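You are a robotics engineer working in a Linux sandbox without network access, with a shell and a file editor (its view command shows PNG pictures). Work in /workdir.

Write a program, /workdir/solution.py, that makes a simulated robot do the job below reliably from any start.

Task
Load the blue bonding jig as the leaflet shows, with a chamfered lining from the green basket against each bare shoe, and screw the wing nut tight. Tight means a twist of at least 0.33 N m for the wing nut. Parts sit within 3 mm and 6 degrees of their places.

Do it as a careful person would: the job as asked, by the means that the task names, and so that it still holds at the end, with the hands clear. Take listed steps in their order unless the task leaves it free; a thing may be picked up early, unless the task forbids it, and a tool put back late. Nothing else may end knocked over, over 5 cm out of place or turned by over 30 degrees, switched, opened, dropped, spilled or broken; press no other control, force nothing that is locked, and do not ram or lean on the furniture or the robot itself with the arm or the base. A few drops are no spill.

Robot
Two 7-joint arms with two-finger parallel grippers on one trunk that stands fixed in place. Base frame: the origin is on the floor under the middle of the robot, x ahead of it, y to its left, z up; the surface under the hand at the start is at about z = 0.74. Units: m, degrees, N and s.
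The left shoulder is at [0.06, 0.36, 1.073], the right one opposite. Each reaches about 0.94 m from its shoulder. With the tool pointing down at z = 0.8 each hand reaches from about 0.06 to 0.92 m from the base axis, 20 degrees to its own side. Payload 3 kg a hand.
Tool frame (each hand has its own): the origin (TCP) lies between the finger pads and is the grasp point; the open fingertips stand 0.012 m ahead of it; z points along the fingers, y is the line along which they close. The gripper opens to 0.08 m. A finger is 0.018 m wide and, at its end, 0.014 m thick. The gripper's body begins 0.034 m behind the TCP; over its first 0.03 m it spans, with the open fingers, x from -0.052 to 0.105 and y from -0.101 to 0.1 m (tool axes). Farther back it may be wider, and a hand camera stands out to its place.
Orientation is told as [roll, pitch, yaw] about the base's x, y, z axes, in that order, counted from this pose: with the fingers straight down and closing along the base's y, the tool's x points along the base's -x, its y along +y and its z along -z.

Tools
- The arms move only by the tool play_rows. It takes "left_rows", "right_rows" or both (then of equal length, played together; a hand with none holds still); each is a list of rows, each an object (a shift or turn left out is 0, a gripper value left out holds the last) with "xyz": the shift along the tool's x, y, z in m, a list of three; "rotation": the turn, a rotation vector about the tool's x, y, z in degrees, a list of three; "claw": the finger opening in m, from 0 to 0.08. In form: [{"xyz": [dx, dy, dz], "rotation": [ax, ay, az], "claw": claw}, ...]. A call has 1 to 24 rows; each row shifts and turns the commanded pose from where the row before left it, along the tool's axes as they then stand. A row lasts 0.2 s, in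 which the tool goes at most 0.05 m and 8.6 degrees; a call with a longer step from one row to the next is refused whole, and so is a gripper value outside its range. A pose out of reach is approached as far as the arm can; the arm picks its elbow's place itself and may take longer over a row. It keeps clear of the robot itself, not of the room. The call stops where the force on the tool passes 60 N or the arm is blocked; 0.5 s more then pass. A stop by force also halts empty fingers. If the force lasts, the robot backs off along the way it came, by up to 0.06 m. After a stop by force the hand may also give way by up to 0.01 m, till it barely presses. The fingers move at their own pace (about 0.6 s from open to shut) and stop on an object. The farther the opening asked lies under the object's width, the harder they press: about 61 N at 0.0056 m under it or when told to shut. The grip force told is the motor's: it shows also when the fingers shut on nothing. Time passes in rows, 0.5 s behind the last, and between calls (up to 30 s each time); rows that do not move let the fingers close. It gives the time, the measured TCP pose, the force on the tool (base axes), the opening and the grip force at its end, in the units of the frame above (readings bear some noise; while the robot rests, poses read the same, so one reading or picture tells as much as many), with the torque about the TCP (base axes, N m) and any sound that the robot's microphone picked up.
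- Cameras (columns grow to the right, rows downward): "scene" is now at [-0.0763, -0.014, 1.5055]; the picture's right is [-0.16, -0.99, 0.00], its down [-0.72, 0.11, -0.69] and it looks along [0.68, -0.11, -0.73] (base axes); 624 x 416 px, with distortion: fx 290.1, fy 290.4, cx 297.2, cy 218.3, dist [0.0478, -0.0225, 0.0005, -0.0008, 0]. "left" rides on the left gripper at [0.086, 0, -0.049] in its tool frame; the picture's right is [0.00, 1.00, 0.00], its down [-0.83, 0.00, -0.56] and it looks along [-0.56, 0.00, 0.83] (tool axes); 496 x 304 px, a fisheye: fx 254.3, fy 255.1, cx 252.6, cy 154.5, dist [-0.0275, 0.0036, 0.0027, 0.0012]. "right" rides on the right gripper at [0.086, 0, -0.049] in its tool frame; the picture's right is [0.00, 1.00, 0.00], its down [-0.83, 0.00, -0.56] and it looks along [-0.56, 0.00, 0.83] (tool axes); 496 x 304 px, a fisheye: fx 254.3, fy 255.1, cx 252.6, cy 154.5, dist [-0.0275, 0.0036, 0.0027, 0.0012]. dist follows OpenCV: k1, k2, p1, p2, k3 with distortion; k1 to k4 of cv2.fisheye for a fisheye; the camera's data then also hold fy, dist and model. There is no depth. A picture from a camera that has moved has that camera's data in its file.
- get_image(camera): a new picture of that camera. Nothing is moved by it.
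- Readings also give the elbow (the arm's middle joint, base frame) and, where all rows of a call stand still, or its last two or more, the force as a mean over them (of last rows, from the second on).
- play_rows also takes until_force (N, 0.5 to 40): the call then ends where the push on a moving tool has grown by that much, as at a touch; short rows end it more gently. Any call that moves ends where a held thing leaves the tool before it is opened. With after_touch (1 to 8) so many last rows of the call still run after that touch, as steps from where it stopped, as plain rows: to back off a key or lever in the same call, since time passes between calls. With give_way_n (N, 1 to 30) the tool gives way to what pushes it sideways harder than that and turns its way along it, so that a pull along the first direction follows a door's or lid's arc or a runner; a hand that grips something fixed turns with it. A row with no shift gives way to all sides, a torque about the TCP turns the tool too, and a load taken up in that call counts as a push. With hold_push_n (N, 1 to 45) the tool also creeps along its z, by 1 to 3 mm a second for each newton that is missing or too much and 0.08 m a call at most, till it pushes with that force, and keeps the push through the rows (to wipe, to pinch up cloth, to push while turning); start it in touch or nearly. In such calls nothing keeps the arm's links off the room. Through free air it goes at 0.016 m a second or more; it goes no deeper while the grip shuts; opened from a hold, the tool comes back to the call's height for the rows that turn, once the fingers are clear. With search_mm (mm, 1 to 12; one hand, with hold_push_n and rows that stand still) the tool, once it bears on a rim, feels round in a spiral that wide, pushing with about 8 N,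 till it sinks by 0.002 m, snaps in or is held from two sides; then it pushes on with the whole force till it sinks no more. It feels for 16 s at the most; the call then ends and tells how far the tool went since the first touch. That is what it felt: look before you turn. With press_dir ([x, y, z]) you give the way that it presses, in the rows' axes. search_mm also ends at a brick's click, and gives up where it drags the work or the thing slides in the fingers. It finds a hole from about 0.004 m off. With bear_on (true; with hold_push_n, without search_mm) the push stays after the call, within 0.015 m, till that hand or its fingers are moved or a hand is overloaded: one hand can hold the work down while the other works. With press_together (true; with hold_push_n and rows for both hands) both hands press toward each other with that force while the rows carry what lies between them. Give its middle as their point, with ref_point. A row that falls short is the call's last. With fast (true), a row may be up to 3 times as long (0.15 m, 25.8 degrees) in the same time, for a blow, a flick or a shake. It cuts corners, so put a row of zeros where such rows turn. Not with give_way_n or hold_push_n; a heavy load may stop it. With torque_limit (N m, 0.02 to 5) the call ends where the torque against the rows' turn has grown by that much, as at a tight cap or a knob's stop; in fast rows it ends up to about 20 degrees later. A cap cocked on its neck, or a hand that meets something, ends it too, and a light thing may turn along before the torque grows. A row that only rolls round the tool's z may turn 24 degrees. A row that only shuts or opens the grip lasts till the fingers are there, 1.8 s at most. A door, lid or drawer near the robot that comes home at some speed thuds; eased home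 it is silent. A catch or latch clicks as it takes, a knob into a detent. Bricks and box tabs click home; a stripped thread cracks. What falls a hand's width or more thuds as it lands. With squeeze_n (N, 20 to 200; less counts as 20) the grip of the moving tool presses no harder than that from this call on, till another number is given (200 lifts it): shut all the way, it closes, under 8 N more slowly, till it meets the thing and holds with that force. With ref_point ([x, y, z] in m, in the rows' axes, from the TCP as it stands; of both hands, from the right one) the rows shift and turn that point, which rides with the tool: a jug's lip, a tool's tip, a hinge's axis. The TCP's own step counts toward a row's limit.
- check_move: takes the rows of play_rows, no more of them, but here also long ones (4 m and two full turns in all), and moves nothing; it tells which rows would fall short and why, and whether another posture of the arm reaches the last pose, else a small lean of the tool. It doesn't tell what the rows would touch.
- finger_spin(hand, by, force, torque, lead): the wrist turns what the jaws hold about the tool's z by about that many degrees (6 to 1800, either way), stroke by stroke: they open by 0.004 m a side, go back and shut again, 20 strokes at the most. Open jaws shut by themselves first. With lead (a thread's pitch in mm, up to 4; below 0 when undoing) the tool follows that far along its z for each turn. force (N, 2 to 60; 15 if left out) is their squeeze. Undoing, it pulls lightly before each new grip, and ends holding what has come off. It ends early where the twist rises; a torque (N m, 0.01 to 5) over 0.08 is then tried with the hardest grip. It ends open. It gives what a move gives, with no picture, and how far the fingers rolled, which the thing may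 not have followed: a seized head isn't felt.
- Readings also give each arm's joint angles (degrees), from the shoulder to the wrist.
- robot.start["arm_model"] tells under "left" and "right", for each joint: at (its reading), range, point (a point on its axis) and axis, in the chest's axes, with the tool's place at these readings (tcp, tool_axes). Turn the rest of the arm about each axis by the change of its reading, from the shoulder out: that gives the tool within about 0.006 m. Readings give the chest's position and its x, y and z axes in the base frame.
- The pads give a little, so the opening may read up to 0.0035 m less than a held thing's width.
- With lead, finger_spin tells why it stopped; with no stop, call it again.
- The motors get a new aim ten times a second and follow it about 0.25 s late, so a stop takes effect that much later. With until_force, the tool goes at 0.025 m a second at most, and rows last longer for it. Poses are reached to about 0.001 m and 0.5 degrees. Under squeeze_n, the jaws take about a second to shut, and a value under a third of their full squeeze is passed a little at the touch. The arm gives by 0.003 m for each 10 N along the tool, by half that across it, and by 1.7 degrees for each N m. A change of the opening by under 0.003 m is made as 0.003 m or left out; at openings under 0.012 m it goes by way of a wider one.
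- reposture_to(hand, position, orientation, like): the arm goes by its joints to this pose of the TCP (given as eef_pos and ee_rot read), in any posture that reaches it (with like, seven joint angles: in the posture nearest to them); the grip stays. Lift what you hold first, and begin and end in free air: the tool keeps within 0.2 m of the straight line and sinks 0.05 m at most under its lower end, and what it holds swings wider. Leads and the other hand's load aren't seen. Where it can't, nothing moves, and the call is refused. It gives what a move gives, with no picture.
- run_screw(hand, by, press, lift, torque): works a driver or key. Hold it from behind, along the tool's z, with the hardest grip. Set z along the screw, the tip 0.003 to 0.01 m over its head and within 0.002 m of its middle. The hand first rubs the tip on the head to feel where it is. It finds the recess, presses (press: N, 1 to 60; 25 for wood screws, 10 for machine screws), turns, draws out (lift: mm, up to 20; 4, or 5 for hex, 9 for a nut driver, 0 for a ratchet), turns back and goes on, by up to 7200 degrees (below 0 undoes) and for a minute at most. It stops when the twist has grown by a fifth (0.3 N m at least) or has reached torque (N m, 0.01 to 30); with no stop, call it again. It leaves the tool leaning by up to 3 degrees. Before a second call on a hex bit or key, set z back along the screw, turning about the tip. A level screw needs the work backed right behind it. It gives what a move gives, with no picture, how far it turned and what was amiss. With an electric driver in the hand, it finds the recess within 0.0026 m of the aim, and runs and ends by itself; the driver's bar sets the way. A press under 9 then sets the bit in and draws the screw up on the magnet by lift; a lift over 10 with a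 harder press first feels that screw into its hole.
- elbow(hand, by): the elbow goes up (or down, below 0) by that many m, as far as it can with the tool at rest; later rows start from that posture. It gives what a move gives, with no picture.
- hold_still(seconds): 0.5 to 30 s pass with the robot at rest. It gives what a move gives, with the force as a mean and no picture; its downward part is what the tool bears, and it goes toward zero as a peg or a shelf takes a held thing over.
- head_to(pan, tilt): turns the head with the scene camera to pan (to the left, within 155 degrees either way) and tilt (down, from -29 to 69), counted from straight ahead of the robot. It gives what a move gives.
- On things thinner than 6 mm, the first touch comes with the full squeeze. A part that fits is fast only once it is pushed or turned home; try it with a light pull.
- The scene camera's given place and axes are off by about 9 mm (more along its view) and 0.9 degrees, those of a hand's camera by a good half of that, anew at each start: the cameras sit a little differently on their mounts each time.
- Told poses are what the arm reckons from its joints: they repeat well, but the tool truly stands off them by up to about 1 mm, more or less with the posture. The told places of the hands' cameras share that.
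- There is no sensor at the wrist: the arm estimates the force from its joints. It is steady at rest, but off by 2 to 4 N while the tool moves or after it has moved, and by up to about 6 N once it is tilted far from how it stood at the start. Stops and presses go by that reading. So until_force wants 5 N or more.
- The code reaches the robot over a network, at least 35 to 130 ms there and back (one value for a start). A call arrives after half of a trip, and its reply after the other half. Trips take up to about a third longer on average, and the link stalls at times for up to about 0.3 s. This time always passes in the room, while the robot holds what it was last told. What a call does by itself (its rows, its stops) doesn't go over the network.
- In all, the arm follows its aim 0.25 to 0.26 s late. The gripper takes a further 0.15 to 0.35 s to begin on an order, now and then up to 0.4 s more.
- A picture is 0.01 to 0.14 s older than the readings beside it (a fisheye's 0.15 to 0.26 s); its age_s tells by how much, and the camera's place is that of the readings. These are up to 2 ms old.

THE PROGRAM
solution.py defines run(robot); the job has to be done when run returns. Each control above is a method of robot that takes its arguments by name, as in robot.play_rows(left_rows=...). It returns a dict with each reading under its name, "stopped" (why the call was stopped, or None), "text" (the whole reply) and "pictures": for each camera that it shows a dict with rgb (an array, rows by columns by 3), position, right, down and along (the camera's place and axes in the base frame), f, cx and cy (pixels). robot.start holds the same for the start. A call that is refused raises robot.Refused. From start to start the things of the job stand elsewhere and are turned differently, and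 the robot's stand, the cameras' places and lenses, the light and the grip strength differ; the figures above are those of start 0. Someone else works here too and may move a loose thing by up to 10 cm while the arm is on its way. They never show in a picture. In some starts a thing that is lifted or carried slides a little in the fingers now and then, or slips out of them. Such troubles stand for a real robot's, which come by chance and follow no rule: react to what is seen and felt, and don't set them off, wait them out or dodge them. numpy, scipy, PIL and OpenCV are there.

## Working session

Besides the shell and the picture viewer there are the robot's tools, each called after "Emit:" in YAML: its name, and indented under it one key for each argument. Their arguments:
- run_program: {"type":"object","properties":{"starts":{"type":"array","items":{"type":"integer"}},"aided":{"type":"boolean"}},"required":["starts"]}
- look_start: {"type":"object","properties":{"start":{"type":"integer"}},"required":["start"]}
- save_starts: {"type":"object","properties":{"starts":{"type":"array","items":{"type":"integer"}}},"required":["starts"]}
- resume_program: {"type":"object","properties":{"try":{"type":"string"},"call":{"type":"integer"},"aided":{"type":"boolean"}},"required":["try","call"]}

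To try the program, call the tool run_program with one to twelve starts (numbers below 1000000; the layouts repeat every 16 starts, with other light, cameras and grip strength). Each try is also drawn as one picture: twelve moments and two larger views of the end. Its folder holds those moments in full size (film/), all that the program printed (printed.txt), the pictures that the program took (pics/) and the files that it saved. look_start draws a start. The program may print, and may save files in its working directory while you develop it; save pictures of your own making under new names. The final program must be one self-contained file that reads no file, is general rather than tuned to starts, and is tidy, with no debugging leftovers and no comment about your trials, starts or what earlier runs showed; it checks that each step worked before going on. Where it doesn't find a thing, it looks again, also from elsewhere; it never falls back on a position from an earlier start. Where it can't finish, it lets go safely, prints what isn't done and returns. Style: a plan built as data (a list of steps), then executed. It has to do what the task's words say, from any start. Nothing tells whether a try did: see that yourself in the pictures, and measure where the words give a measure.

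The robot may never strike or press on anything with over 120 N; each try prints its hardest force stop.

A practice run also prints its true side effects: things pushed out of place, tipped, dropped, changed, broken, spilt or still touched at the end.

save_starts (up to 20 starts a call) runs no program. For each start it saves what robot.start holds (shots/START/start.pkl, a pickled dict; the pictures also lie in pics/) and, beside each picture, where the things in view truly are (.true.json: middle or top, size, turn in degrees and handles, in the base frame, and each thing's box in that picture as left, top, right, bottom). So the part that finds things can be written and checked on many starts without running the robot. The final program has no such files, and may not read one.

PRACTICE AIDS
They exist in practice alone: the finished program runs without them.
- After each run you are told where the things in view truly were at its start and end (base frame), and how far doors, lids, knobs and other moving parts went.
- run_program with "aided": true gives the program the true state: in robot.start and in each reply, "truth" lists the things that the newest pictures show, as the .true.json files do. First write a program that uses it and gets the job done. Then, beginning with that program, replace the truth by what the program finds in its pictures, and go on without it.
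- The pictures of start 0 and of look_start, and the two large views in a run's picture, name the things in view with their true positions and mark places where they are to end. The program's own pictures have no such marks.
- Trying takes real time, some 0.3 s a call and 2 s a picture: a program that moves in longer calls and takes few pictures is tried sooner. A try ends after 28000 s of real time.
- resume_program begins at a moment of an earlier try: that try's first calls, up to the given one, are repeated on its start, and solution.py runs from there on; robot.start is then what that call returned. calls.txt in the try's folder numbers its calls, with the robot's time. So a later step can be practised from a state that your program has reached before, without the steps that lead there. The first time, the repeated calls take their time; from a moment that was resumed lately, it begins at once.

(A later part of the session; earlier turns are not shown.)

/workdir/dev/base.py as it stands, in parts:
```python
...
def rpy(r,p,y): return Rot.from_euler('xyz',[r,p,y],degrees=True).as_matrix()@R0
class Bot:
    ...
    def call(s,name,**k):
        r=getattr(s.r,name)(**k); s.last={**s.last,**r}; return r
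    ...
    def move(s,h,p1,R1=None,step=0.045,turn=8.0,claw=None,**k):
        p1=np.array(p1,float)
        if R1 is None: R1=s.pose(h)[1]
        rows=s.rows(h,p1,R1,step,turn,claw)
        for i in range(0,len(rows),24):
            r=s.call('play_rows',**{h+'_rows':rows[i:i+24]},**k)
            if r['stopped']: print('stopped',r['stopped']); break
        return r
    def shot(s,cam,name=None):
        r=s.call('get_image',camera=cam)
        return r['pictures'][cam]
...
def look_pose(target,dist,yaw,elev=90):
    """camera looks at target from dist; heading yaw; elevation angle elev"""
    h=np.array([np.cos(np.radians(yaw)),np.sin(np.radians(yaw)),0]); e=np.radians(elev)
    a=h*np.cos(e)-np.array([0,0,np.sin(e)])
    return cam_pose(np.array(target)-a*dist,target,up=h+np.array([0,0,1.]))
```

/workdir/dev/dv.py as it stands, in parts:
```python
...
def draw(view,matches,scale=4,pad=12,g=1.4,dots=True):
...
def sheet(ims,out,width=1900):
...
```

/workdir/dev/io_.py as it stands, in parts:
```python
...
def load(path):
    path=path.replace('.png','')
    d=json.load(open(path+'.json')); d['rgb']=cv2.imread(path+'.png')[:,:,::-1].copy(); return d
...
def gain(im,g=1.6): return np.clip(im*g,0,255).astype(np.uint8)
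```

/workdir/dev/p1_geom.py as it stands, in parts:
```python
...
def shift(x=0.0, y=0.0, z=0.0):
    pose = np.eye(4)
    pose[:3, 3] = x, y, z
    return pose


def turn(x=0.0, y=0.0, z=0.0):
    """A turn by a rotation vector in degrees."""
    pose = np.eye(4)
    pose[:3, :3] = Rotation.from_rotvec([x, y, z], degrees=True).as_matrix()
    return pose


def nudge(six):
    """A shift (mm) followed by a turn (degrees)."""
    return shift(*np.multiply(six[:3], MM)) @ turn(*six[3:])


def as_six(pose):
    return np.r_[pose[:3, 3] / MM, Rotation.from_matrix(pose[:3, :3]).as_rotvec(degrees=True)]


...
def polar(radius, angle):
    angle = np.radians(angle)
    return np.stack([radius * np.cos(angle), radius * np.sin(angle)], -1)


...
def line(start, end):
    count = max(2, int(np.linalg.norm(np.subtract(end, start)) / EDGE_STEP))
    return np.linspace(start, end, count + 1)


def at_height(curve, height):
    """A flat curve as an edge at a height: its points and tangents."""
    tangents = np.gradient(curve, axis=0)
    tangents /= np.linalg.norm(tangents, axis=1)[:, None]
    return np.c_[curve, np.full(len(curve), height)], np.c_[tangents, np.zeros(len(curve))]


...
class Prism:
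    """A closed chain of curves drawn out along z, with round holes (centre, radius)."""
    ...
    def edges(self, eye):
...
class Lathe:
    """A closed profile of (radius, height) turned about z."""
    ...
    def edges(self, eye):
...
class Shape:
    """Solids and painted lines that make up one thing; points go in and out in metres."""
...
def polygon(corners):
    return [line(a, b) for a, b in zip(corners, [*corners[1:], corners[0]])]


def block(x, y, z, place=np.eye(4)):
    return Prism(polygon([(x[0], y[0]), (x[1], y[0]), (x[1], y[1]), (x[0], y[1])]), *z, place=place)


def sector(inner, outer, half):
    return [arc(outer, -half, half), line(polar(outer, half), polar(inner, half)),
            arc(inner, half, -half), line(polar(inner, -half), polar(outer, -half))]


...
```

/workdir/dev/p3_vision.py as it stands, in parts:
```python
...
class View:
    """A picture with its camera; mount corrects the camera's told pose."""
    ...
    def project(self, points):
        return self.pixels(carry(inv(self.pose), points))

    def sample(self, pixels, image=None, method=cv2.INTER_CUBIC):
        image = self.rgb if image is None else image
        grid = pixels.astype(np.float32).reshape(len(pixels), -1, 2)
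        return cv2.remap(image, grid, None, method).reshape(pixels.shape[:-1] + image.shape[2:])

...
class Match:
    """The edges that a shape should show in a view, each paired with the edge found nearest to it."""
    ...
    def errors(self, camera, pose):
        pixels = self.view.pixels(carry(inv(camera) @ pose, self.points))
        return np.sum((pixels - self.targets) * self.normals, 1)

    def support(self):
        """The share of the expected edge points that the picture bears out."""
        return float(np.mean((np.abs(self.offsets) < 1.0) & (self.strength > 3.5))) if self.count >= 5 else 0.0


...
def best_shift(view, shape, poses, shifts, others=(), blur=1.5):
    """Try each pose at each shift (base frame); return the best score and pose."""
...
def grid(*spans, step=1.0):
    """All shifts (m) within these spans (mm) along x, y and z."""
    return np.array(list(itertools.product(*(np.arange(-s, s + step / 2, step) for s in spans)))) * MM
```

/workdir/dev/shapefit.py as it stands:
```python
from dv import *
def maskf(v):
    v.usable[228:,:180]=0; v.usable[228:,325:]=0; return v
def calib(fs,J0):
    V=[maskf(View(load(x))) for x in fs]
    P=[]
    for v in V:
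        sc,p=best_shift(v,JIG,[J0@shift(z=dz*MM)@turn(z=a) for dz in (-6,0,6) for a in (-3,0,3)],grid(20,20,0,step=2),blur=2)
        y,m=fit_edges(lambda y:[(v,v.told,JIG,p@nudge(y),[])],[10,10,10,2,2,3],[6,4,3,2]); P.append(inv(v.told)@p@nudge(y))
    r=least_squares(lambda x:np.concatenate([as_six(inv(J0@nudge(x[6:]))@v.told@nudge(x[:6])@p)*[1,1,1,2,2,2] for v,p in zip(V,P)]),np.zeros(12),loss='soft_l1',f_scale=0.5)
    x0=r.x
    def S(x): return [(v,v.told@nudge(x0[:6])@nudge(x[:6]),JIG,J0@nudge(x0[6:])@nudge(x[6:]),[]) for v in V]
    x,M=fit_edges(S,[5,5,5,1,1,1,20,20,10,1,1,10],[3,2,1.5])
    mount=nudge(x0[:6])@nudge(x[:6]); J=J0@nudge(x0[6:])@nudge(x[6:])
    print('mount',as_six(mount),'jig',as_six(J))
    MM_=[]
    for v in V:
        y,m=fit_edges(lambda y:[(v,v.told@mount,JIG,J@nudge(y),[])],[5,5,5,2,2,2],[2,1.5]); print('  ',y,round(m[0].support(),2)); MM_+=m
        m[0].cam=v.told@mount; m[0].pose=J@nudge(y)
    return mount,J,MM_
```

View /workdir/v/a.png

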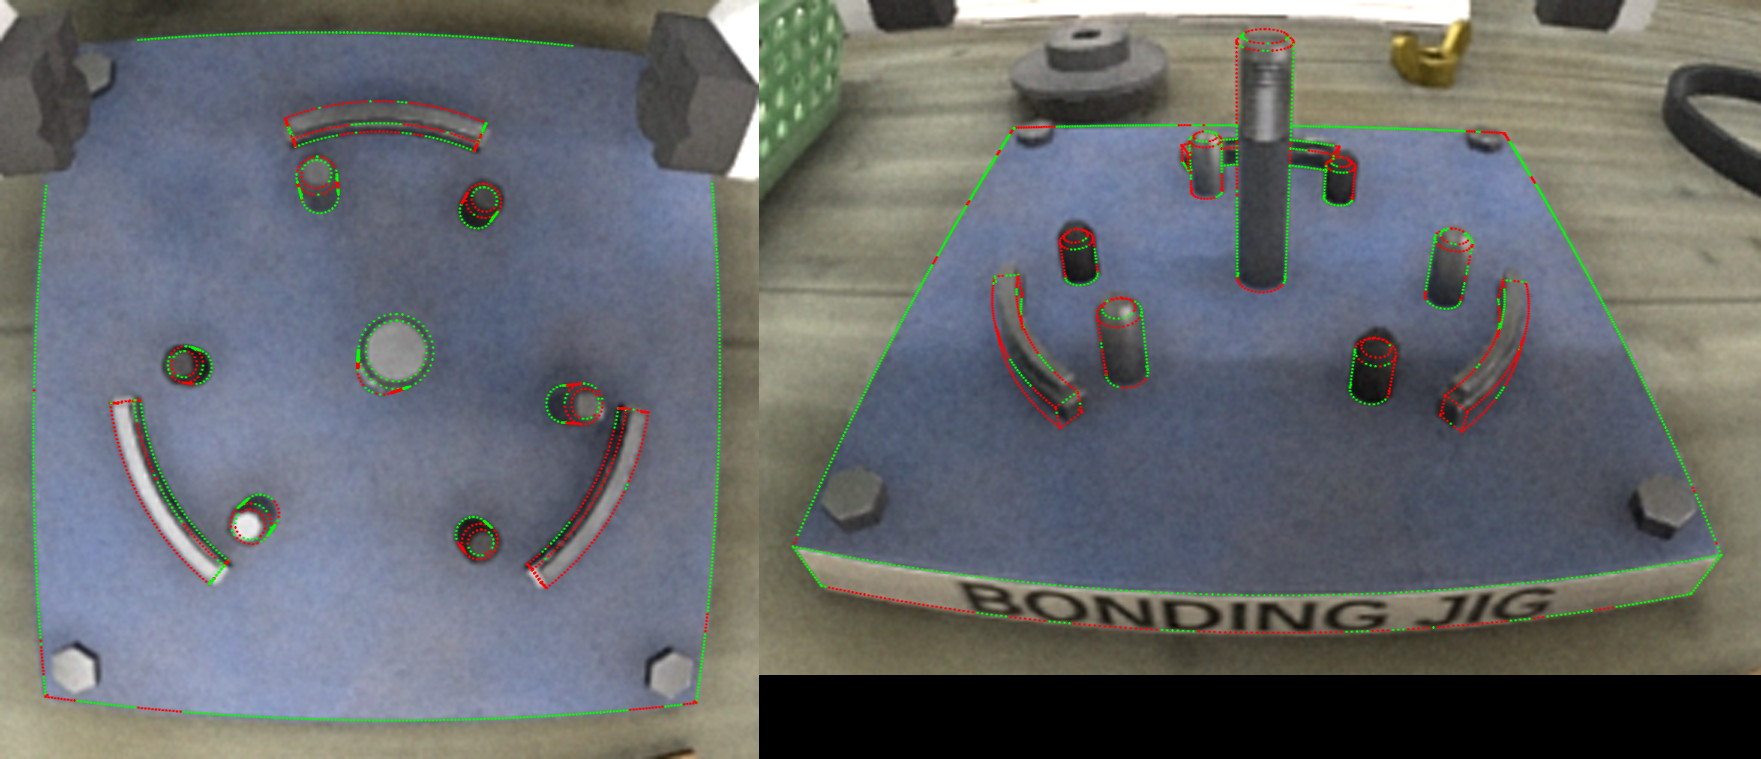

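```bash
cd /workdir; cat >> dev/shapefit.py <<'EOF'
def shapefit(build,p0,obs,reaches=(3,2,2,1.5,1.5),sig=1.0,psig=(0.3,0.3,0.3,0.15,0.15,0.15),gsig=(5,5,2,0.3,0.3,5),verbose=True):
    """obs: list of (view,cam,group,others) ; groups: dict group->pose; each view has a small own camera offset"""
    obs,groups=obs; names=list(p0); gk=list(groups)
    p=np.array([p0[k] for k in names],float); n=len(p)
    x=np.zeros(n+6*len(gk)+6*len(obs))
    spread=np.r_[np.full(n,sig),np.tile(gsig,len(gk)),np.tile(psig,len(obs))]
    def pose(x,i):
        g=gk.index(obs[i][2]); return groups[gk[g]]@nudge(x[n+6*g:n+6*g+6])@nudge(x[n+6*len(gk)+6*i:][:6])
    for reach in reaches:
        sh=build(**dict(zip(names,p+x[:n])))
        shs=[build(**dict(zip(names,p+x[:n]+1e-4*e))) for e in np.eye(n)]
        N=np.diag(spread**-2.); b=x/spread**2; M=[]
        for i,(v,cam,g,oth) in enumerate(obs):
            P=pose(x,i); m=Match(v,cam,sh,P,oth,reach); M.append(m); m.pose=P
            eye=(inv(P)@cam)[:3,3]; pts=sh.edges(eye)[0]; idx=cKDTree(pts).query(m.points)[1]
            e0=m.errors(cam,P); Jc=np.zeros((len(e0),len(x))); base=m.points
            for k,s in enumerate(shs):
                q=s.edges(eye)[0]
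                if len(q)!=len(pts): continue
                m.points=q[idx]; Jc[:,k]=np.clip((m.errors(cam,P)-e0)/1e-4,-10,10)
            m.points=base; gi=gk.index(g)
            for k in [*range(n+6*gi,n+6*gi+6),*range(n+6*len(gk)+6*i,n+6*len(gk)+6*i+6)]:
                y=x.copy(); y[k]+=0.01; Jc[:,k]=(m.errors(cam,pose(y,i))-e0)/0.01
            w=m.weights**2/(1+(e0/(0.3*reach))**2)**2
            N+=Jc.T@(Jc*w[:,None]); b+=Jc.T@(w*e0)
        x=x-np.linalg.solve(N,b)
    sd=np.sqrt(np.diag(np.linalg.inv(N)))
    print(' '.join(f'{k}={a:.2f}({s:.2f})' for k,a,s in zip(names,p+x[:n],sd)))
    if verbose:
        for g,k in enumerate(gk): print('  ',k,as_six(groups[k]@nudge(x[n+6*g:n+6*g+6])))
    print('  support',[round(m.support(),2) for m in M])
    return dict(zip(names,p+x[:n])),M
EOF
cat > dev/m4.py <<'EOF'
import sys; sys.path.insert(0,'dev')
from shapefit import *
f=sorted(glob.glob('runs/007_start14/pics/*t.png'))[2:]
obs=[];groups={}
for hand,fs in (('right',f[:9]),('left',f[24:33])):
    mount,J=pickle.load(open(f'v/cal14_{hand}.pkl','rb')); groups[hand]=J
    for x in fs:
        v=maskf(View(load(x))); obs.append((v,v.told@mount,hand,[]))
def jig(W,T,sr,sh,sc,pr,pa,prad,ph,pc,pt,dr,da,drad,dh,dc,dt,li,lo,lh,la,b,br,bh):
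    def peg(r,h,c,t,at=(0,0)): return Lathe([(0,0),(r,0),(r,h-c),(t,h),(0,h)],shift(*at))
    return Shape([block((-W,W),(-W,W),(-T,0)),peg(sr,sh,sc,sr-1)]
    +[peg(prad,ph,pc,pt,polar(pr,pa+a)) for a in STATIONS]+[peg(drad,dh,dc,dt,polar(dr,da+a)) for a in STATIONS]
    +[Prism(sector(li,lo,la),0,lh,place=turn(z=a-60)) for a in STATIONS])
p0=dict(W=74,T=12,sr=4.9,sh=52,sc=1,pr=38,pa=-39.5,prad=3.8,ph=15.5,pc=2.5,pt=2.3,dr=38,da=30,drad=3.5,dh=12,dc=2.5,dt=2.2,li=50,lo=54,lh=6,la=22,b=0,br=0,bh=0)
p,M=shapefit(jig,p0,(obs,groups))
sheet([draw(m.view,[m],5)[a:b,c:d] for m,(a,b,c,d) in ((M[8],(330,800,280,800)),(M[3],(150,620,150,1100)))]+[gain(cv2.resize(cv2.imread(f[k])[::-1,::-1][b:b+80,a:a+105],None,fx=6,fy=6,interpolation=cv2.INTER_CUBIC),1.5) for k,a,b in ((8,150,120),(3,200,170),(23,240,70))],'v/a.png',1900)
EOF
time python3 dev/m4.py
```

```text
W=74.05(0.08) T=12.93(0.11) sr=4.86(0.03) sh=51.27(0.13) sc=1.36(0.28) pr=38.25(0.06) pa=-39.96(0.08) prad=3.75(0.05) ph=16.09(0.16) pc=3.33(0.38) pt=2.52(0.06) dr=38.22(0.06) da=29.98(0.08) drad=3.68(0.05) dh=12.30(0.11) dc=2.33(0.38) dt=2.49(0.06) li=49.61(0.06) lo=53.81(0.06) lh=6.36(0.08) la=22.27(0.10) b=-0.00(1.00) br=-0.00(1.00) bh=-0.00(1.00)
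   right [489.19 -13.73 755.15   0.09   0.02  -1.36]
   left [489.32 -14.1  754.83  -0.01   0.04  -1.11]
  support [0.87, 0.84, 0.87, 0.86, 0.85, 0.89, 0.88, 0.85, 0.88, 0.87, 0.88, 0.84, 0.87, 0.92, 0.86, 0.9, 0.87, 0.9]
real	0m14.786s
user	0m28.042s
sys	0m0.278s
```

View /workdir/v/a.png

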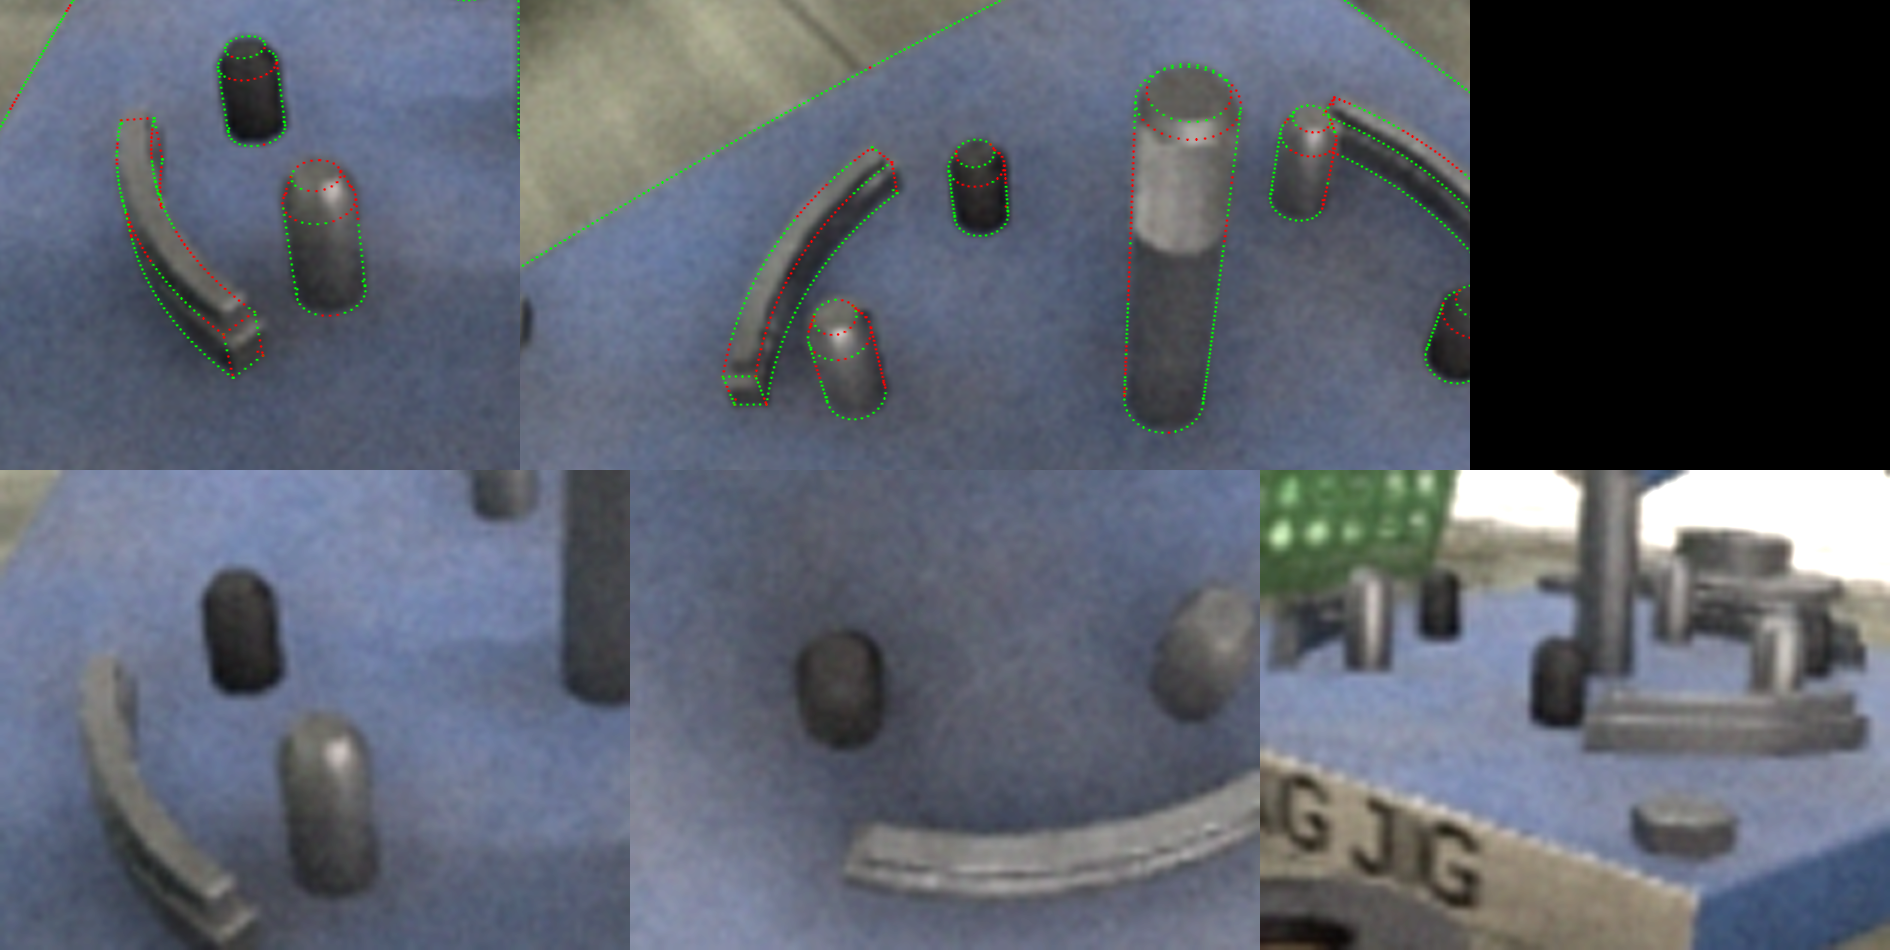

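```bash
cd /workdir; cat > dev/m4.py <<'EOF'
import sys; sys.path.insert(0,'dev')
from shapefit import *
f=sorted(glob.glob('runs/007_start14/pics/*t.png'))[2:]
obs=[];groups={}
for hand,fs in (('right',f[:9]),('left',f[24:33])):
    mount,J=pickle.load(open(f'v/cal14_{hand}.pkl','rb')); groups[hand]=J
    for x in fs:
        v=maskf(View(load(x))); obs.append((v,v.told@mount,hand,[]))
def peg(r,h,c,t,at=(0,0)): return Lathe([(0,0),(r,0),(r,h-c),(t,h),(0,h)],shift(*at))
def jig(W,T,sr,sh,pr,pa,prad,ph,dr,da,drad,dh,li,lo,lh,la,ui,uo,uh,ua,b,br,bh):
    return Shape([block((-W,W),(-W,W),(-T,0)),peg(sr,sh,1.2,sr-1)]
    +[peg(prad,ph,3,2.5,polar(pr,pa+a)) for a in STATIONS]+[peg(drad,dh,2.5,2.5,polar(dr,da+a)) for a in STATIONS]
    +[Prism(sector(li,lo,la),0,lh,place=turn(z=a-60)) for a in STATIONS]+[Prism(sector(ui,uo,ua),lh,uh,place=turn(z=a-60)) for a in STATIONS])
p0=dict(W=74,T=13,sr=4.9,sh=51.3,pr=38.2,pa=-40,prad=3.75,ph=16,dr=38.2,da=30,drad=3.7,dh=12.3,li=49.6,lo=54.2,lh=4.8,la=22.6,ui=49.6,uo=53.2,uh=7.5,ua=21,b=0,br=0,bh=0)
p,M=shapefit(jig,p0,(obs,groups),reaches=(2,1.5,1.5))
mount,J=pickle.load(open(f'v/cal14_right.pkl','rb'))
Z=J[2,3]-0.013
ims=[]
def part(k0,build,p0,pose,**kw):
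    V=[maskf(View(load(x),mount)) for x in f[k0:k0+3]]
    sh=build(**p0); sc,P=best_shift(V[1],sh,[pose],grid(4,4,0)); print(sc,as_six(P))
    p,M=shapefit(build,p0,([(v,v.pose,0,[]) for v in V],{0:P}),gsig=(5,5,0.2,0.1,0.1,5),psig=(0.2,0.2,0.2,0.05,0.05,0.05),**kw)
    ims.extend(draw(m.view,[m],3 if k0!=15 else 2,pad=5) for m in M)
part(18,lambda ri,ro,a,h,br,ba,b1,b2,hr,ha,h1:Shape([Prism(sector(ri,ro,a),0,h,[(polar(br,ba),b1),(polar(hr,ha),h1)])],[at_height(arc(b2,centre=polar(br,ba)),h)]),
  dict(ri=26,ro=49,a=51,h=20,br=38,ba=-40,b1=4.3,b2=6.2,hr=38,ha=30,h1=4.7),shift(0.437,-0.274,Z)@turn(z=135)@shift(-0.0327))
part(15,lambda ri,ro,h,c,c2:Shape([Lathe([(ri,0),(ro,0),(ro,h),(ri+c2,h),(ri,h-c)])]),dict(ri=55,ro=61,h=14,c=1.5,c2=1),shift(0.592,-0.239,Z))
part(9,lambda ri,r0,r1,z1,rf,z2,rb,h,z3:Shape([Lathe([(ri,0),(r0,0),(r1,z1),(rf,z1),(rf,z2),(rb,z3),(rb,h),(ri,h)])]),dict(ri=5.5,r0=19,r1=25,z1=14,rf=29,z2=16,rb=15,h=26,z3=16),shift(0.617,0.044,Z))
part(21,lambda ri,ro,h:Shape([Lathe([(ri,0),(ro,0),(ro,h),(ri,h)])]),dict(ri=5.5,ro=15,h=4),shift(0.371,-0.075,Z+0.012))
part(12,lambda ri,ro,h,t,a,b,c,d,e,g,i,j,k,l:Shape([Lathe([(ri,0),(ro,0),(ro,h),(ri,h)])]+[Prism(polygon([(9,a),(b,c),(25,d),(25,e),(g,23),(i,j),(9,k)]),-t,t,place=turn(z=q)@turn(x=90)) for q in (0,180)]),
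   dict(ri=5,ro=10.5,h=10,t=2.2,a=2,b=17,c=5,d=14,e=20,g=22,i=17,j=23,k=10,l=0),shift(0.64,-0.086,Z)@turn(z=-50),sig=2)
sheet(ims,'v/a.png',1900)
EOF
time python3 dev/m4.py
```

```text
W=74.03(0.08) T=13.11(0.10) sr=4.86(0.03) sh=51.12(0.13) pr=38.25(0.06) pa=-40.00(0.08) prad=3.77(0.04) ph=16.15(0.13) dr=38.24(0.06) da=29.98(0.08) drad=3.70(0.05) dh=12.31(0.11) li=49.71(0.07) lo=54.08(0.10) lh=4.80(1.00) la=22.77(0.11) ui=49.83(0.07) uo=53.14(0.08) uh=8.00(0.08) ua=21.27(0.13) b=0.00(1.00) br=0.00(1.00) bh=0.00(1.00)
   right [489.21 -13.75 755.16   0.1    0.02  -1.35]
   left [489.34 -14.09 754.83  -0.04   0.03  -1.11]
  support [0.84, 0.91, 0.85, 0.86, 0.86, 0.91, 0.92, 0.88, 0.9, 0.87, 0.92, 0.84, 0.88, 0.93, 0.89, 0.91, 0.9, 0.91]
0.5332047128243537 [ 459.12 -296.12  742.16    0.      0.    135.  ]
ri=26.02(0.20) ro=48.59(0.19) a=51.53(0.24) h=19.38(0.12) br=38.32(0.17) ba=-40.11(0.23) b1=4.25(0.08) b2=6.06(0.07) hr=38.24(0.20) ha=29.84(0.20) h1=4.42(0.06)
   0 [ 459.49 -296.08  742.18   -0.     -0.02  134.58]
  support [0.94, 0.87, 0.91]
0.5979843501340433 [ 593.   -238.    742.16    0.      0.      0.  ]
ri=54.68(0.08) ro=60.41(0.09) h=13.41(0.08) c=1.25(0.26) c2=0.62(0.11)
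   0 [ 592.08 -237.93  742.27   -0.01   -0.02   -0.02]
  support [0.8, 0.89, 0.89]
0.5744473972607312 [617.    45.   742.16   0.     0.     0.  ]
ri=5.38(0.06) r0=19.81(0.33) r1=25.05(0.87) z1=13.04(0.25) rf=28.68(0.07) z2=15.99(0.23) rb=14.86(0.05) h=25.90(0.22) z3=17.02(0.24)
   0 [616.69  44.4  742.13   0.03   0.05  -0.03]
  support [0.94, 0.88, 0.92]
0.6102240680247626 [370.   -75.   754.16   0.     0.     0.  ]
ri=5.36(0.10) ro=14.90(0.07) h=3.14(0.14)
   0 [370.73 -74.6  754.06   0.01   0.01  -0.  ]
  support [0.85, 0.94, 0.97]
0.41828203152322685 [640.   -85.   742.16   0.     0.   -50.  ]
ri=5.23(0.10) ro=10.32(0.06) h=10.33(0.16) t=1.89(0.10) a=1.40(0.65) b=17.07(0.71) c=4.10(0.60) d=13.22(0.51) e=19.83(1.52) g=21.92(0.18) i=16.64(0.33) j=22.40(0.33) k=11.11(0.57) l=0.00(2.00)
   0 [639.93 -85.34 742.27   0.01  -0.01 -50.13]
  support [0.82, 0.76, 0.74]
real	0m13.682s
user	0m23.266s
sys	0m0.239s
```

View /workdir/v/a.png

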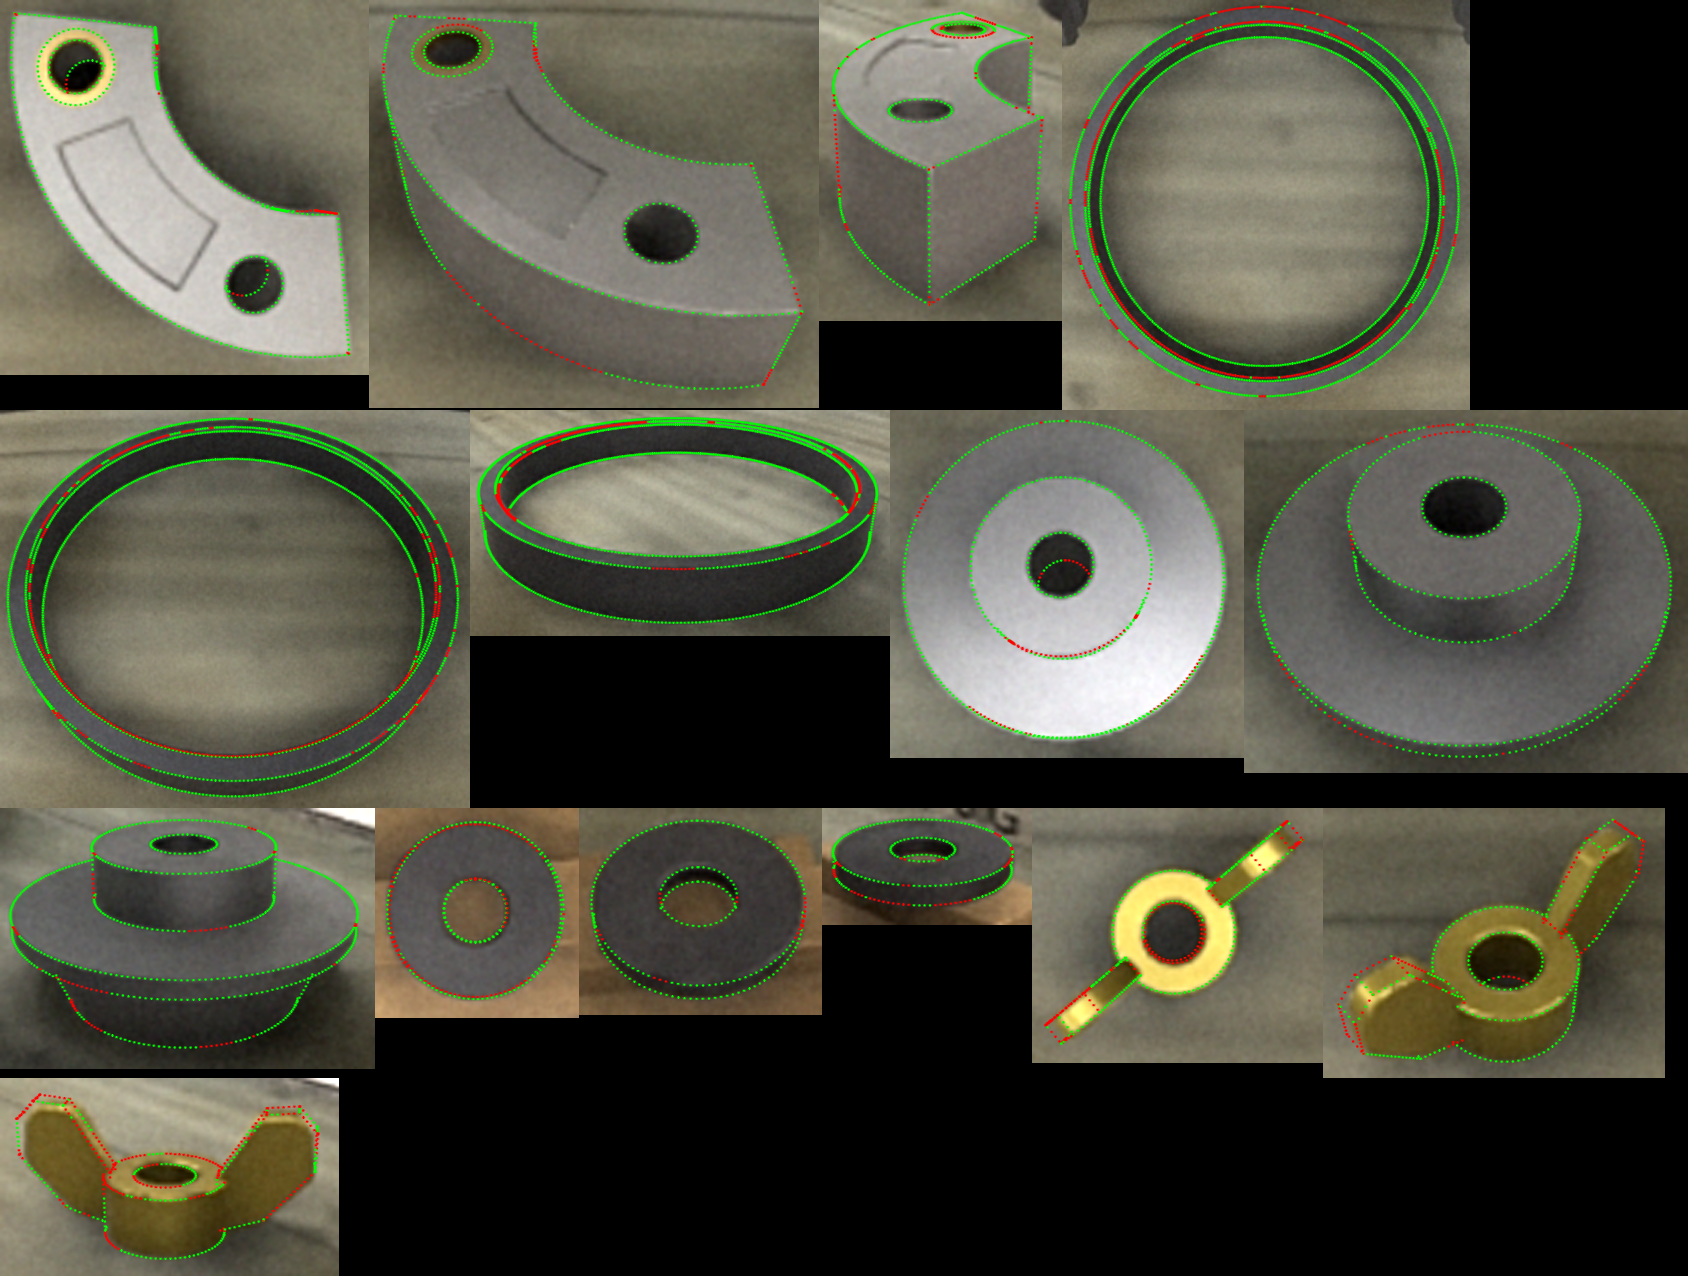

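```bash
cd /workdir; cat > dev/t1.py <<'EOF'
def run(robot):
    b=Bot(robot)
    np.set_printoptions(precision=2,suppress=True,linewidth=170)
    h='right'
    p0=np.array([0.5,-0.3,0.80]); 
    b.move(h,[0.45,-0.3,0.85],rpy(0,0,0)); b.move(h,[0.35,-0.33,0.80],rpy(0,0,0))
    p0=np.array([0.35,-0.33,0.80])
    def go(tag,rows,**k):
        t=b.last['time']; r=b.call('play_rows',right_rows=rows,**k)
        print(tag,(np.array(r[h+'_eef_pos'])-p0)*1000,r[h+'_ee_rot'],r[h+'_ft_force'],r[h+'_grip_width'],round(r['time']-t,2),r['stopped'])
    for i in range(2): go('zero',[{}])
    for i in range(5): go('x+.2',[{'xyz':[-0.0002,0,0]}])
    for i in range(4): go('x-.5',[{'xyz':[0.0005,0,0]}])
    for i in range(3): go('y+1',[{'xyz':[0,0.001,0]}])
    for i in range(3): go('y-1',[{'xyz':[0,-0.001,0]}])
    for i in range(3): go('rz-.3',[{'rotation':[0,0,0.3]}])
    for i in range(2): go('rz+.3',[{'rotation':[0,0,-0.3]}])
    for i in range(3): go('z-5',[{'xyz':[0,0,0.005]}])
    for i in range(2): go('z+7.5',[{'xyz':[0,0,-0.0075]}])
    for i in range(2):
        go('x+50',[{'xyz':[-0.025,0,0]}]*2); go('x-50',[{'xyz':[0.025,0,0]}]*2)
    go('close',[{'claw':0.0}])
    go('touch',[{'xyz':[0,0,0.005]}]*14,until_force=6); print(b.last['text'].split('\n')[-3:], [l for l in b.last['text'].split('\n') if 'left' not in l and 'right_' not in l])
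    go('zero',[{}]*2)
    go('up1',[{'xyz':[0,0,-0.001]}])
    go('up1',[{'xyz':[0,0,-0.001]}])
    go('up5',[{'xyz':[0,0,-0.005]}])
    go('touch',[{'xyz':[0,0,0.001]}]*14,until_force=5)
    go('dn1',[{'xyz':[0,0,0.001]}])
    go('dn1',[{'xyz':[0,0,0.001]}])
    go('dn1',[{'xyz':[0,0,0.001]}])
    go('up10',[{'xyz':[0,0,-0.010]}])
    print(robot.check_move(right_rows=[{'xyz':[-0.6,0,0]}]))
    print(robot.check_move(right_rows=[{'xyz':[-0.1,0,0]}]))
EOF
cat dev/base.py dev/t1.py > solution.py
```

```text
(no output)
```

Emit:
run_program:
  starts: [14]

```text
start 14: the program ran to its end; ended at 40 s after 46 calls; force stops 1, the hardest at 102 N; side effects: none; picture: runs/008_start14/film.png
truly, at the start (base frame, m): clamp ring middle [0.592, -0.239, 0.749], turned -45.0 degrees; spreader cone middle [0.617, 0.044, 0.755], turned 65.0 degrees; chamfered lining middle [0.444, 0.215, 0.755], turned -5.0 degrees; bare clutch shoe middle [0.424, -0.167, 0.752], turned -89.0 degrees; chamfered lining middle [0.499, 0.226, 0.755], turned 2.0 degrees; bare clutch shoe middle [0.349, -0.213, 0.752], turned -1.0 degrees; chamfered lining middle [0.554, 0.217, 0.755], turned 9.0 degrees; bare clutch shoe middle [0.437, -0.274, 0.752], turned 135.0 degrees; thick washer middle [0.371, -0.075, 0.756], turned 96.0 degrees; wing nut middle [0.64, -0.086, 0.753], turned -50.0 degrees; washer rest middle [0.371, -0.075, 0.748], turned -84.0 degrees; green basket middle [0.5, 0.221, 0.78], turned 1.0 degrees; red-taped bundle middle [0.471, -0.367, 0.752], turned 77.0 degrees; leaflet middle [0.811, 0.084, 0.874], turned -94.0 degrees; blue-taped bundle middle [0.591, -0.421, 0.752], turned -101.0 degrees
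truly, at the end (base frame, m): clamp ring middle [0.592, -0.239, 0.749], turned -45.0 degrees; spreader cone middle [0.617, 0.044, 0.755], turned 65.0 degrees; chamfered lining middle [0.444, 0.215, 0.755], turned -5.0 degrees; bare clutch shoe middle [0.424, -0.167, 0.752], turned -89.0 degrees; chamfered lining middle [0.499, 0.226, 0.755], turned 2.0 degrees; bare clutch shoe middle [0.349, -0.213, 0.752], turned -1.0 degrees; chamfered lining middle [0.554, 0.217, 0.755], turned 9.0 degrees; bare clutch shoe middle [0.437, -0.274, 0.752], turned 135.0 degrees; thick washer middle [0.371, -0.075, 0.756], turned 96.0 degrees; wing nut middle [0.64, -0.086, 0.753], turned -50.0 degrees; red-taped bundle middle [0.471, -0.367, 0.752], turned 77.0 degrees; brown mailer left inner wall middle [0.428, -0.466, 0.743], turned to 0.0 degrees (shut 90.0, open 0.0); brown mailer left wall top middle [0.427, -0.497, 0.743], turned to 0.0 degrees (shut 90.0, open 0.0); brown mailer left front ear middle [0.34, -0.532, 0.743], turned to -0.0 degrees (shut 90.0, open 0.0); brown mailer left outer wall middle [0.426, -0.528, 0.743], turned to 0.0 degrees (shut 90.0, open 0.0); washer rest middle [0.371, -0.075, 0.748], turned -84.0 degrees
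truly, parts that move: brown mailer left inner wall turns from 90 (shut) to 0 (open) degrees: 0 at the start, 0 to 0 on the way, 0 at the end; brown mailer left wall top turns from 90 (shut) to 0 (open) degrees: 0 at the start, 0 to 0 on the way, 0 at the end; brown mailer left outer wall turns from 90 (shut) to 0 (open) degrees: 0 at the start, 0 to 0 on the way, 0 at the end; brown mailer left front ear turns from 90 (shut) to 0 (open) degrees: -0 at the start, -0 to -0 on the way, -0 at the end
.1, -0.6] [2.1, 1.4, -0.8] 0.0801 0.9 None
x-50 [-0.9  0.1  0.1] [-0.3, 0.2, -0.6] [1.6, 0.4, -0.8] 0.0801 1.1 None
x+50 [49.5  0.   0.1] [-0.2, 0.4, -0.5] [-1.0, 0.3, -0.1] 0.0801 0.9 None
x-50 [-0.6  0.1  0. ] [-0.3, 0.2, -0.5] [1.7, 0.9, -0.3] 0.0801 1.0 None
close [-0.8  0.1  0. ] [-0.2, 0.2, -0.5] [1.6, 0.9, -0.9] 0.0 1.3 None
touch [ -0.2  -0.3 -45.2] [-0.2, 0.4, -0.5] [-0.4, -0.4, 0.6] 0.01 2.8 stopped in row 12 (right hand): the force on the tool passed its limit at 102 N (the readings are from after the stop); the commanded pose is now the measured one
['head pan, tilt: [-20.5, 41.6]', 'stops so far: 1, the hardest at 102 N', 'stopped in row 12 (right hand): the force on the tool passed its limit at 102 N (the readings are from after the stop); the commanded pose is now the measured one'] ['time: 31.2', "right joints allow a turn about the tool's z of: [170.0, -280.0]", 'chest position: [-0.0001, -0.0, 1.0729]', 'chest axes: [[1.0, 0.0, 0.0], [0.0, 1.0, 0.0], [0.0, 0.0, 1.0]]', 'head pan, tilt: [-20.5, 41.6]', 'stops so far: 1, the hardest at 102 N', 'stopped in row 12 (right hand): the force on the tool passed its limit at 102 N (the readings are from after the stop); the commanded pose is now the measured one']
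zero [  0.1   0.6 -45.9] [-0.2, 0.2, -0.5] [0.1, -0.5, 4.0] 0.0 0.9 None
up1 [  0.    0.7 -44.5] [-0.2, 0.3, -0.5] [0.5, -0.1, 0.0] 0.0 0.8 None
up1 [  0.5   0.5 -43.8] [-0.2, 0.3, -0.5] [0.3, -0.6, -0.9] 0.0 0.7 None
up5 [  0.2   0.7 -39.2] [-0.2, 0.3, -0.5] [0.7, -1.4, -0.3] 0.0 0.8 None
touch [  0.    0.3 -45.5] [-0.2, 0.3, -0.5] [1.8, -1.1, 0.7] 0.0 2.3 stopped in row 9 (right hand): the force on the tool changed by as much as was asked; the commanded pose now lies on the row's line, as far along as the tool got
dn1 [  0.    0.3 -45.6] [-0.2, 0.2, -0.5] [1.4, -1.2, 3.5] 0.0 0.8 None
dn1 [  0.    0.4 -45.6] [-0.1, 0.2, -0.5] [0.3, -1.7, 6.5] 0.0 0.7 None
dn1 [  0.    0.4 -45.6] [-0.1, 0.1, -0.5] [-0.8, -1.9, 10.3] 0.0 0.7 None
up10 [  0.3   0.7 -38.9] [-0.2, 0.2, -0.5] [1.2, -1.3, -0.1] 0.0 0.8 None
{'stopped': None, 'text': 'right hand would fall short: row 1 (row 1: the arm is stretched; short by 0.091 m and 0.0 degrees; no clear posture reaches the last pose from here)', 'right hand would fall short': 'row 1 (row 1: the arm is stretched; short by 0.091 m and 0.0 degrees; no clear posture reaches the last pose from here)', 'pictures': {}}
{'stopped': None, 'text': 'every row is in reach', 'every row is in reach': '', 'pictures': {}}
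```

```bash
cd /workdir; head -28 runs/008_start14/printed.txt | cut -c1-90
```

```text
zero [ 0.  -0.2  0.3] [0.0, -0.1, 0.0] [1.8, 1.5, 0.4] 0.0801 0.8 None
zero [ 0.2 -0.1  0.3] [0.0, -0.1, 0.0] [1.8, 1.6, 0.4] 0.0801 0.7 None
x+.2 [ 0.1 -0.1  0.3] [0.0, -0.1, 0.0] [1.8, 1.4, 0.5] 0.0801 0.8 None
x+.2 [ 0.1 -0.1  0.3] [0.0, -0.1, 0.0] [1.8, 1.4, 0.5] 0.0801 0.7 None
x+.2 [ 0.1 -0.1  0.3] [0.0, -0.1, 0.0] [1.9, 1.5, 0.5] 0.0801 0.8 None
x+.2 [ 1.2 -0.4  0.3] [0.0, -0.1, 0.0] [1.8, 1.8, 0.7] 0.0801 0.7 None
x+.2 [ 1.1 -0.4  0.3] [0.0, -0.1, 0.0] [1.8, 1.9, 0.7] 0.0801 0.8 None
x-.5 [ 1.1 -0.4  0.3] [0.0, -0.1, 0.0] [1.8, 1.8, 0.8] 0.0801 0.7 None
x-.5 [-0.2  0.   0.2] [0.0, -0.1, 0.0] [1.5, 1.9, 0.9] 0.0801 0.8 None
x-.5 [-0.1  0.   0.2] [0.0, -0.1, 0.0] [1.5, 1.9, 0.8] 0.0801 0.7 None
x-.5 [-0.7  0.2  0.2] [0.0, -0.1, 0.0] [1.9, 2.1, 0.7] 0.0801 0.7 None
y+1 [-0.4  1.   0. ] [0.0, -0.1, 0.0] [1.9, 2.6, 0.7] 0.0801 0.8 None
y+1 [-0.7  2.3  0. ] [0.0, -0.1, 0.0] [1.7, 2.0, 0.7] 0.0801 0.7 None
y+1 [-0.3  3.3 -0.1] [0.0, -0.1, -0.1] [1.9, 2.2, 0.7] 0.0801 0.8 None
y-1 [-0.9  2.5 -0.1] [0.0, -0.1, 0.0] [1.9, 2.2, 0.6] 0.0801 0.7 None
y-1 [-0.5  0.9  0. ] [0.0, -0.1, 0.0] [1.0, 2.1, 0.7] 0.0801 0.8 None
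y-1 [-0.7  0.   0. ] [0.0, -0.1, 0.0] [1.5, 2.3, 0.1] 0.0801 0.7 None
rz-.3 [-0.7  0.1  0.1] [0.0, -0.1, 0.0] [1.4, 2.2, 0.1] 0.0801 0.8 None
rz-.3 [-0.7  0.1  0. ] [0.0, -0.1, -0.5] [1.6, 2.2, -0.2] 0.0801 0.7 None
rz-.3 [-0.7  0.1  0.1] [0.0, -0.1, -1.1] [1.4, 2.7, -0.3] 0.0801 0.8 None
rz+.3 [-0.7  0.1  0.1] [0.0, -0.1, -0.5] [1.6, 2.6, -0.7] 0.0801 0.7 None
rz+.3 [-0.7  0.1  0.1] [0.0, -0.1, -0.5] [1.6, 2.6, -0.8] 0.0801 0.8 None
z-5 [-0.3  0.  -4.9] [0.0, -0.1, -0.6] [2.3, 1.8, 0.2] 0.0801 0.7 None
z-5 [ -0.5   0.2 -10.1] [0.0, -0.1, -0.5] [2.2, 1.6, 0.3] 0.0801 0.8 None
z-5 [ -0.6  -0.1 -14.8] [0.0, -0.1, -0.6] [1.3, 1.4, -0.2] 0.0801 0.7 None
z+7.5 [-0.8  0.2 -7.3] [0.0, -0.1, -0.6] [0.7, 1.1, -1.3] 0.0801 0.8 None
z+7.5 [-1.1  0.2 -0.1] [0.0, -0.1, -0.5] [0.4, 1.6, -1.9] 0.0801 0.7 None
x+50 [48.8 -0.3 -0.4] [0.0, 0.1, -0.6] [2.1, 1.4, -0.8] 0.0801 0.9 None
```

```bash
cd /workdir; cat > dev/m5.py <<'EOF'
import sys; sys.path.insert(0,'dev')
from shapefit import *
mount,J=pickle.load(open(f'v/cal14_left.pkl','rb'))
CAM=np.eye(4); CAM[:3,:3]=np.array([[0,1,0],[-0.8268,0,-0.5625],[-0.5625,0,0.8268]]).T; CAM[:3,3]=0.086,0,-0.049
ims=[]
mr,_=pickle.load(open(f'v/cal14_right.pkl','rb'))
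for n,mt,w in (('145_left',mount,20),('012_right',mr,80)):
    v=View(load('runs/007_start14/pics/'+n)); v.pose=CAM@mt
    Y,Z=np.meshgrid(np.arange(w/2-12,w/2+45,0.1),np.arange(-45,18,0.1))
    im=gain(v.sample(v.project(np.stack([Y*0+9,Y,Z],-1)*MM))[...,::-1],1.3).copy()
    for y in range(0,45,10): cv2.line(im,(120+y*10,0),(120+y*10,630),(0,255,255),1)
    for z in range(-40,18,10): cv2.line(im,(0,450+z*10),(600,450+z*10),(0,255,255),1); cv2.putText(im,str(z),(0,448+z*10),0,0.5,(0,0,255))
    ims.append(im)
# basket in start 3
f=sorted(glob.glob('runs/006_start3/pics/*left.png'))[1:]
v=View(load(f[0]))
B=shift(0.55,0.195,0.741)@turn(z=-16)
sheet(ims,'v/a.png')
EOF
python3 dev/m5.py
```

```text
(no output)
```

View /workdir/v/a.png

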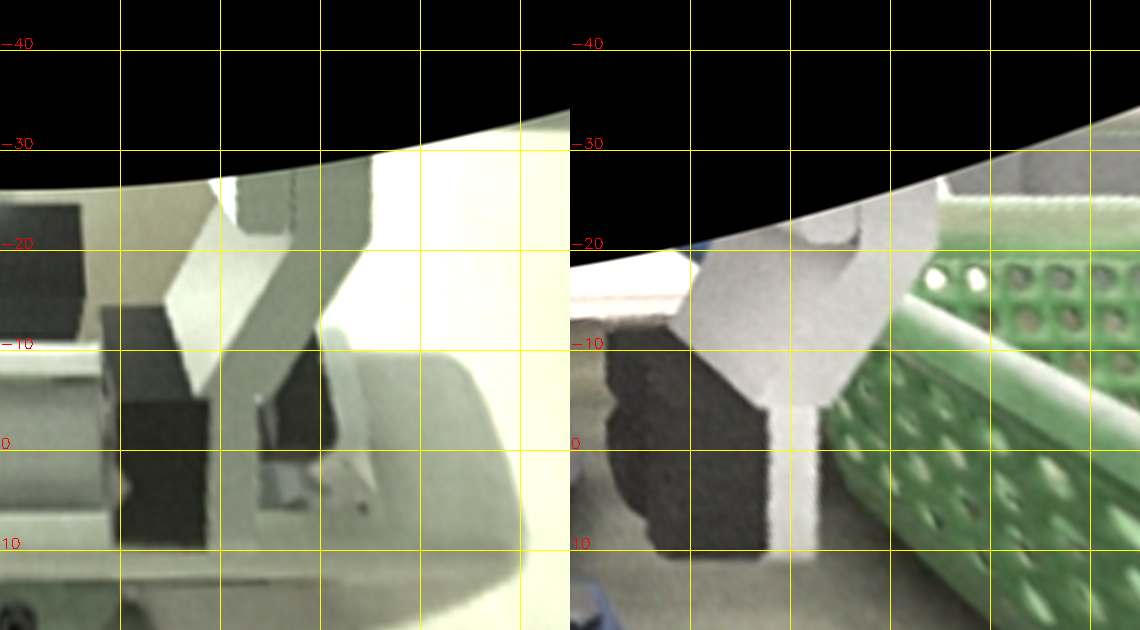

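```bash
cd /workdir; cat > dev/t1.py <<'EOF'
def run(robot):
    b=Bot(robot)
    K='%s joints allow a turn about the tool\'s z of'
    b.move('left',[0.35,0.55,1.1],rpy(0,0,0))
    for h,sg in (('right',1),('left',-1)):
        for p in ([0.5,0,0.87],[0.66,0.03,0.87],[0.5,0.2,0.87],[0.4,-0.2,0.87]):
            r=b.move(h,p,rpy(0,0,0)); lim=r[K%h]
            print(h,p,lim,r[h+'_joint angles'])
            if p[0]==0.5 and p[1]==0 or h=='left' and p[0]==0.66:
              for a in lim:
                n=int(abs(a)/10)
                for i in range(0,n,24): r=b.call('play_rows',**{h+'_rows':[{'rotation':[0,0,10*np.sign(a)]}]*min(24,n-i)})
                print('   ',a,r['stopped'],r[h+'_eef_pos'],r[h+'_ee_rot'],r[h+'_joint angles'],r[h+'_elbow'])
                for i in range(0,n,24): r=b.call('play_rows',**{h+'_rows':[{'rotation':[0,0,-10*np.sign(a)]}]*min(24,n-i)})
                print('    back',r[h+'_joint angles'],r[h+'_elbow'])
        b.move(h,[0.35,-0.55*sg,1.1],rpy(0,0,0))
    t=np.array([0.45,0.15,1.0])
    b.move('left',t,rpy(0,0,0))
    b.move('right',[0.45,-0.25,1.05],rpy(0,0,90))
    b.move('right',*look_pose(t+[0,0,0.034],0.33,90,0)); b.call('hold_still',seconds=0.5)
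    b.shot('right'); print(b.last['left_eef_pos'],b.last['left_ee_rot'])
    b.move('left',t,rpy(0,0,-90)); b.call('hold_still',seconds=0.5)
    b.shot('right'); print(b.last['left_eef_pos'],b.last['left_ee_rot'])
EOF
cat dev/base.py dev/t1.py > solution.py
```

```text
(no output)
```

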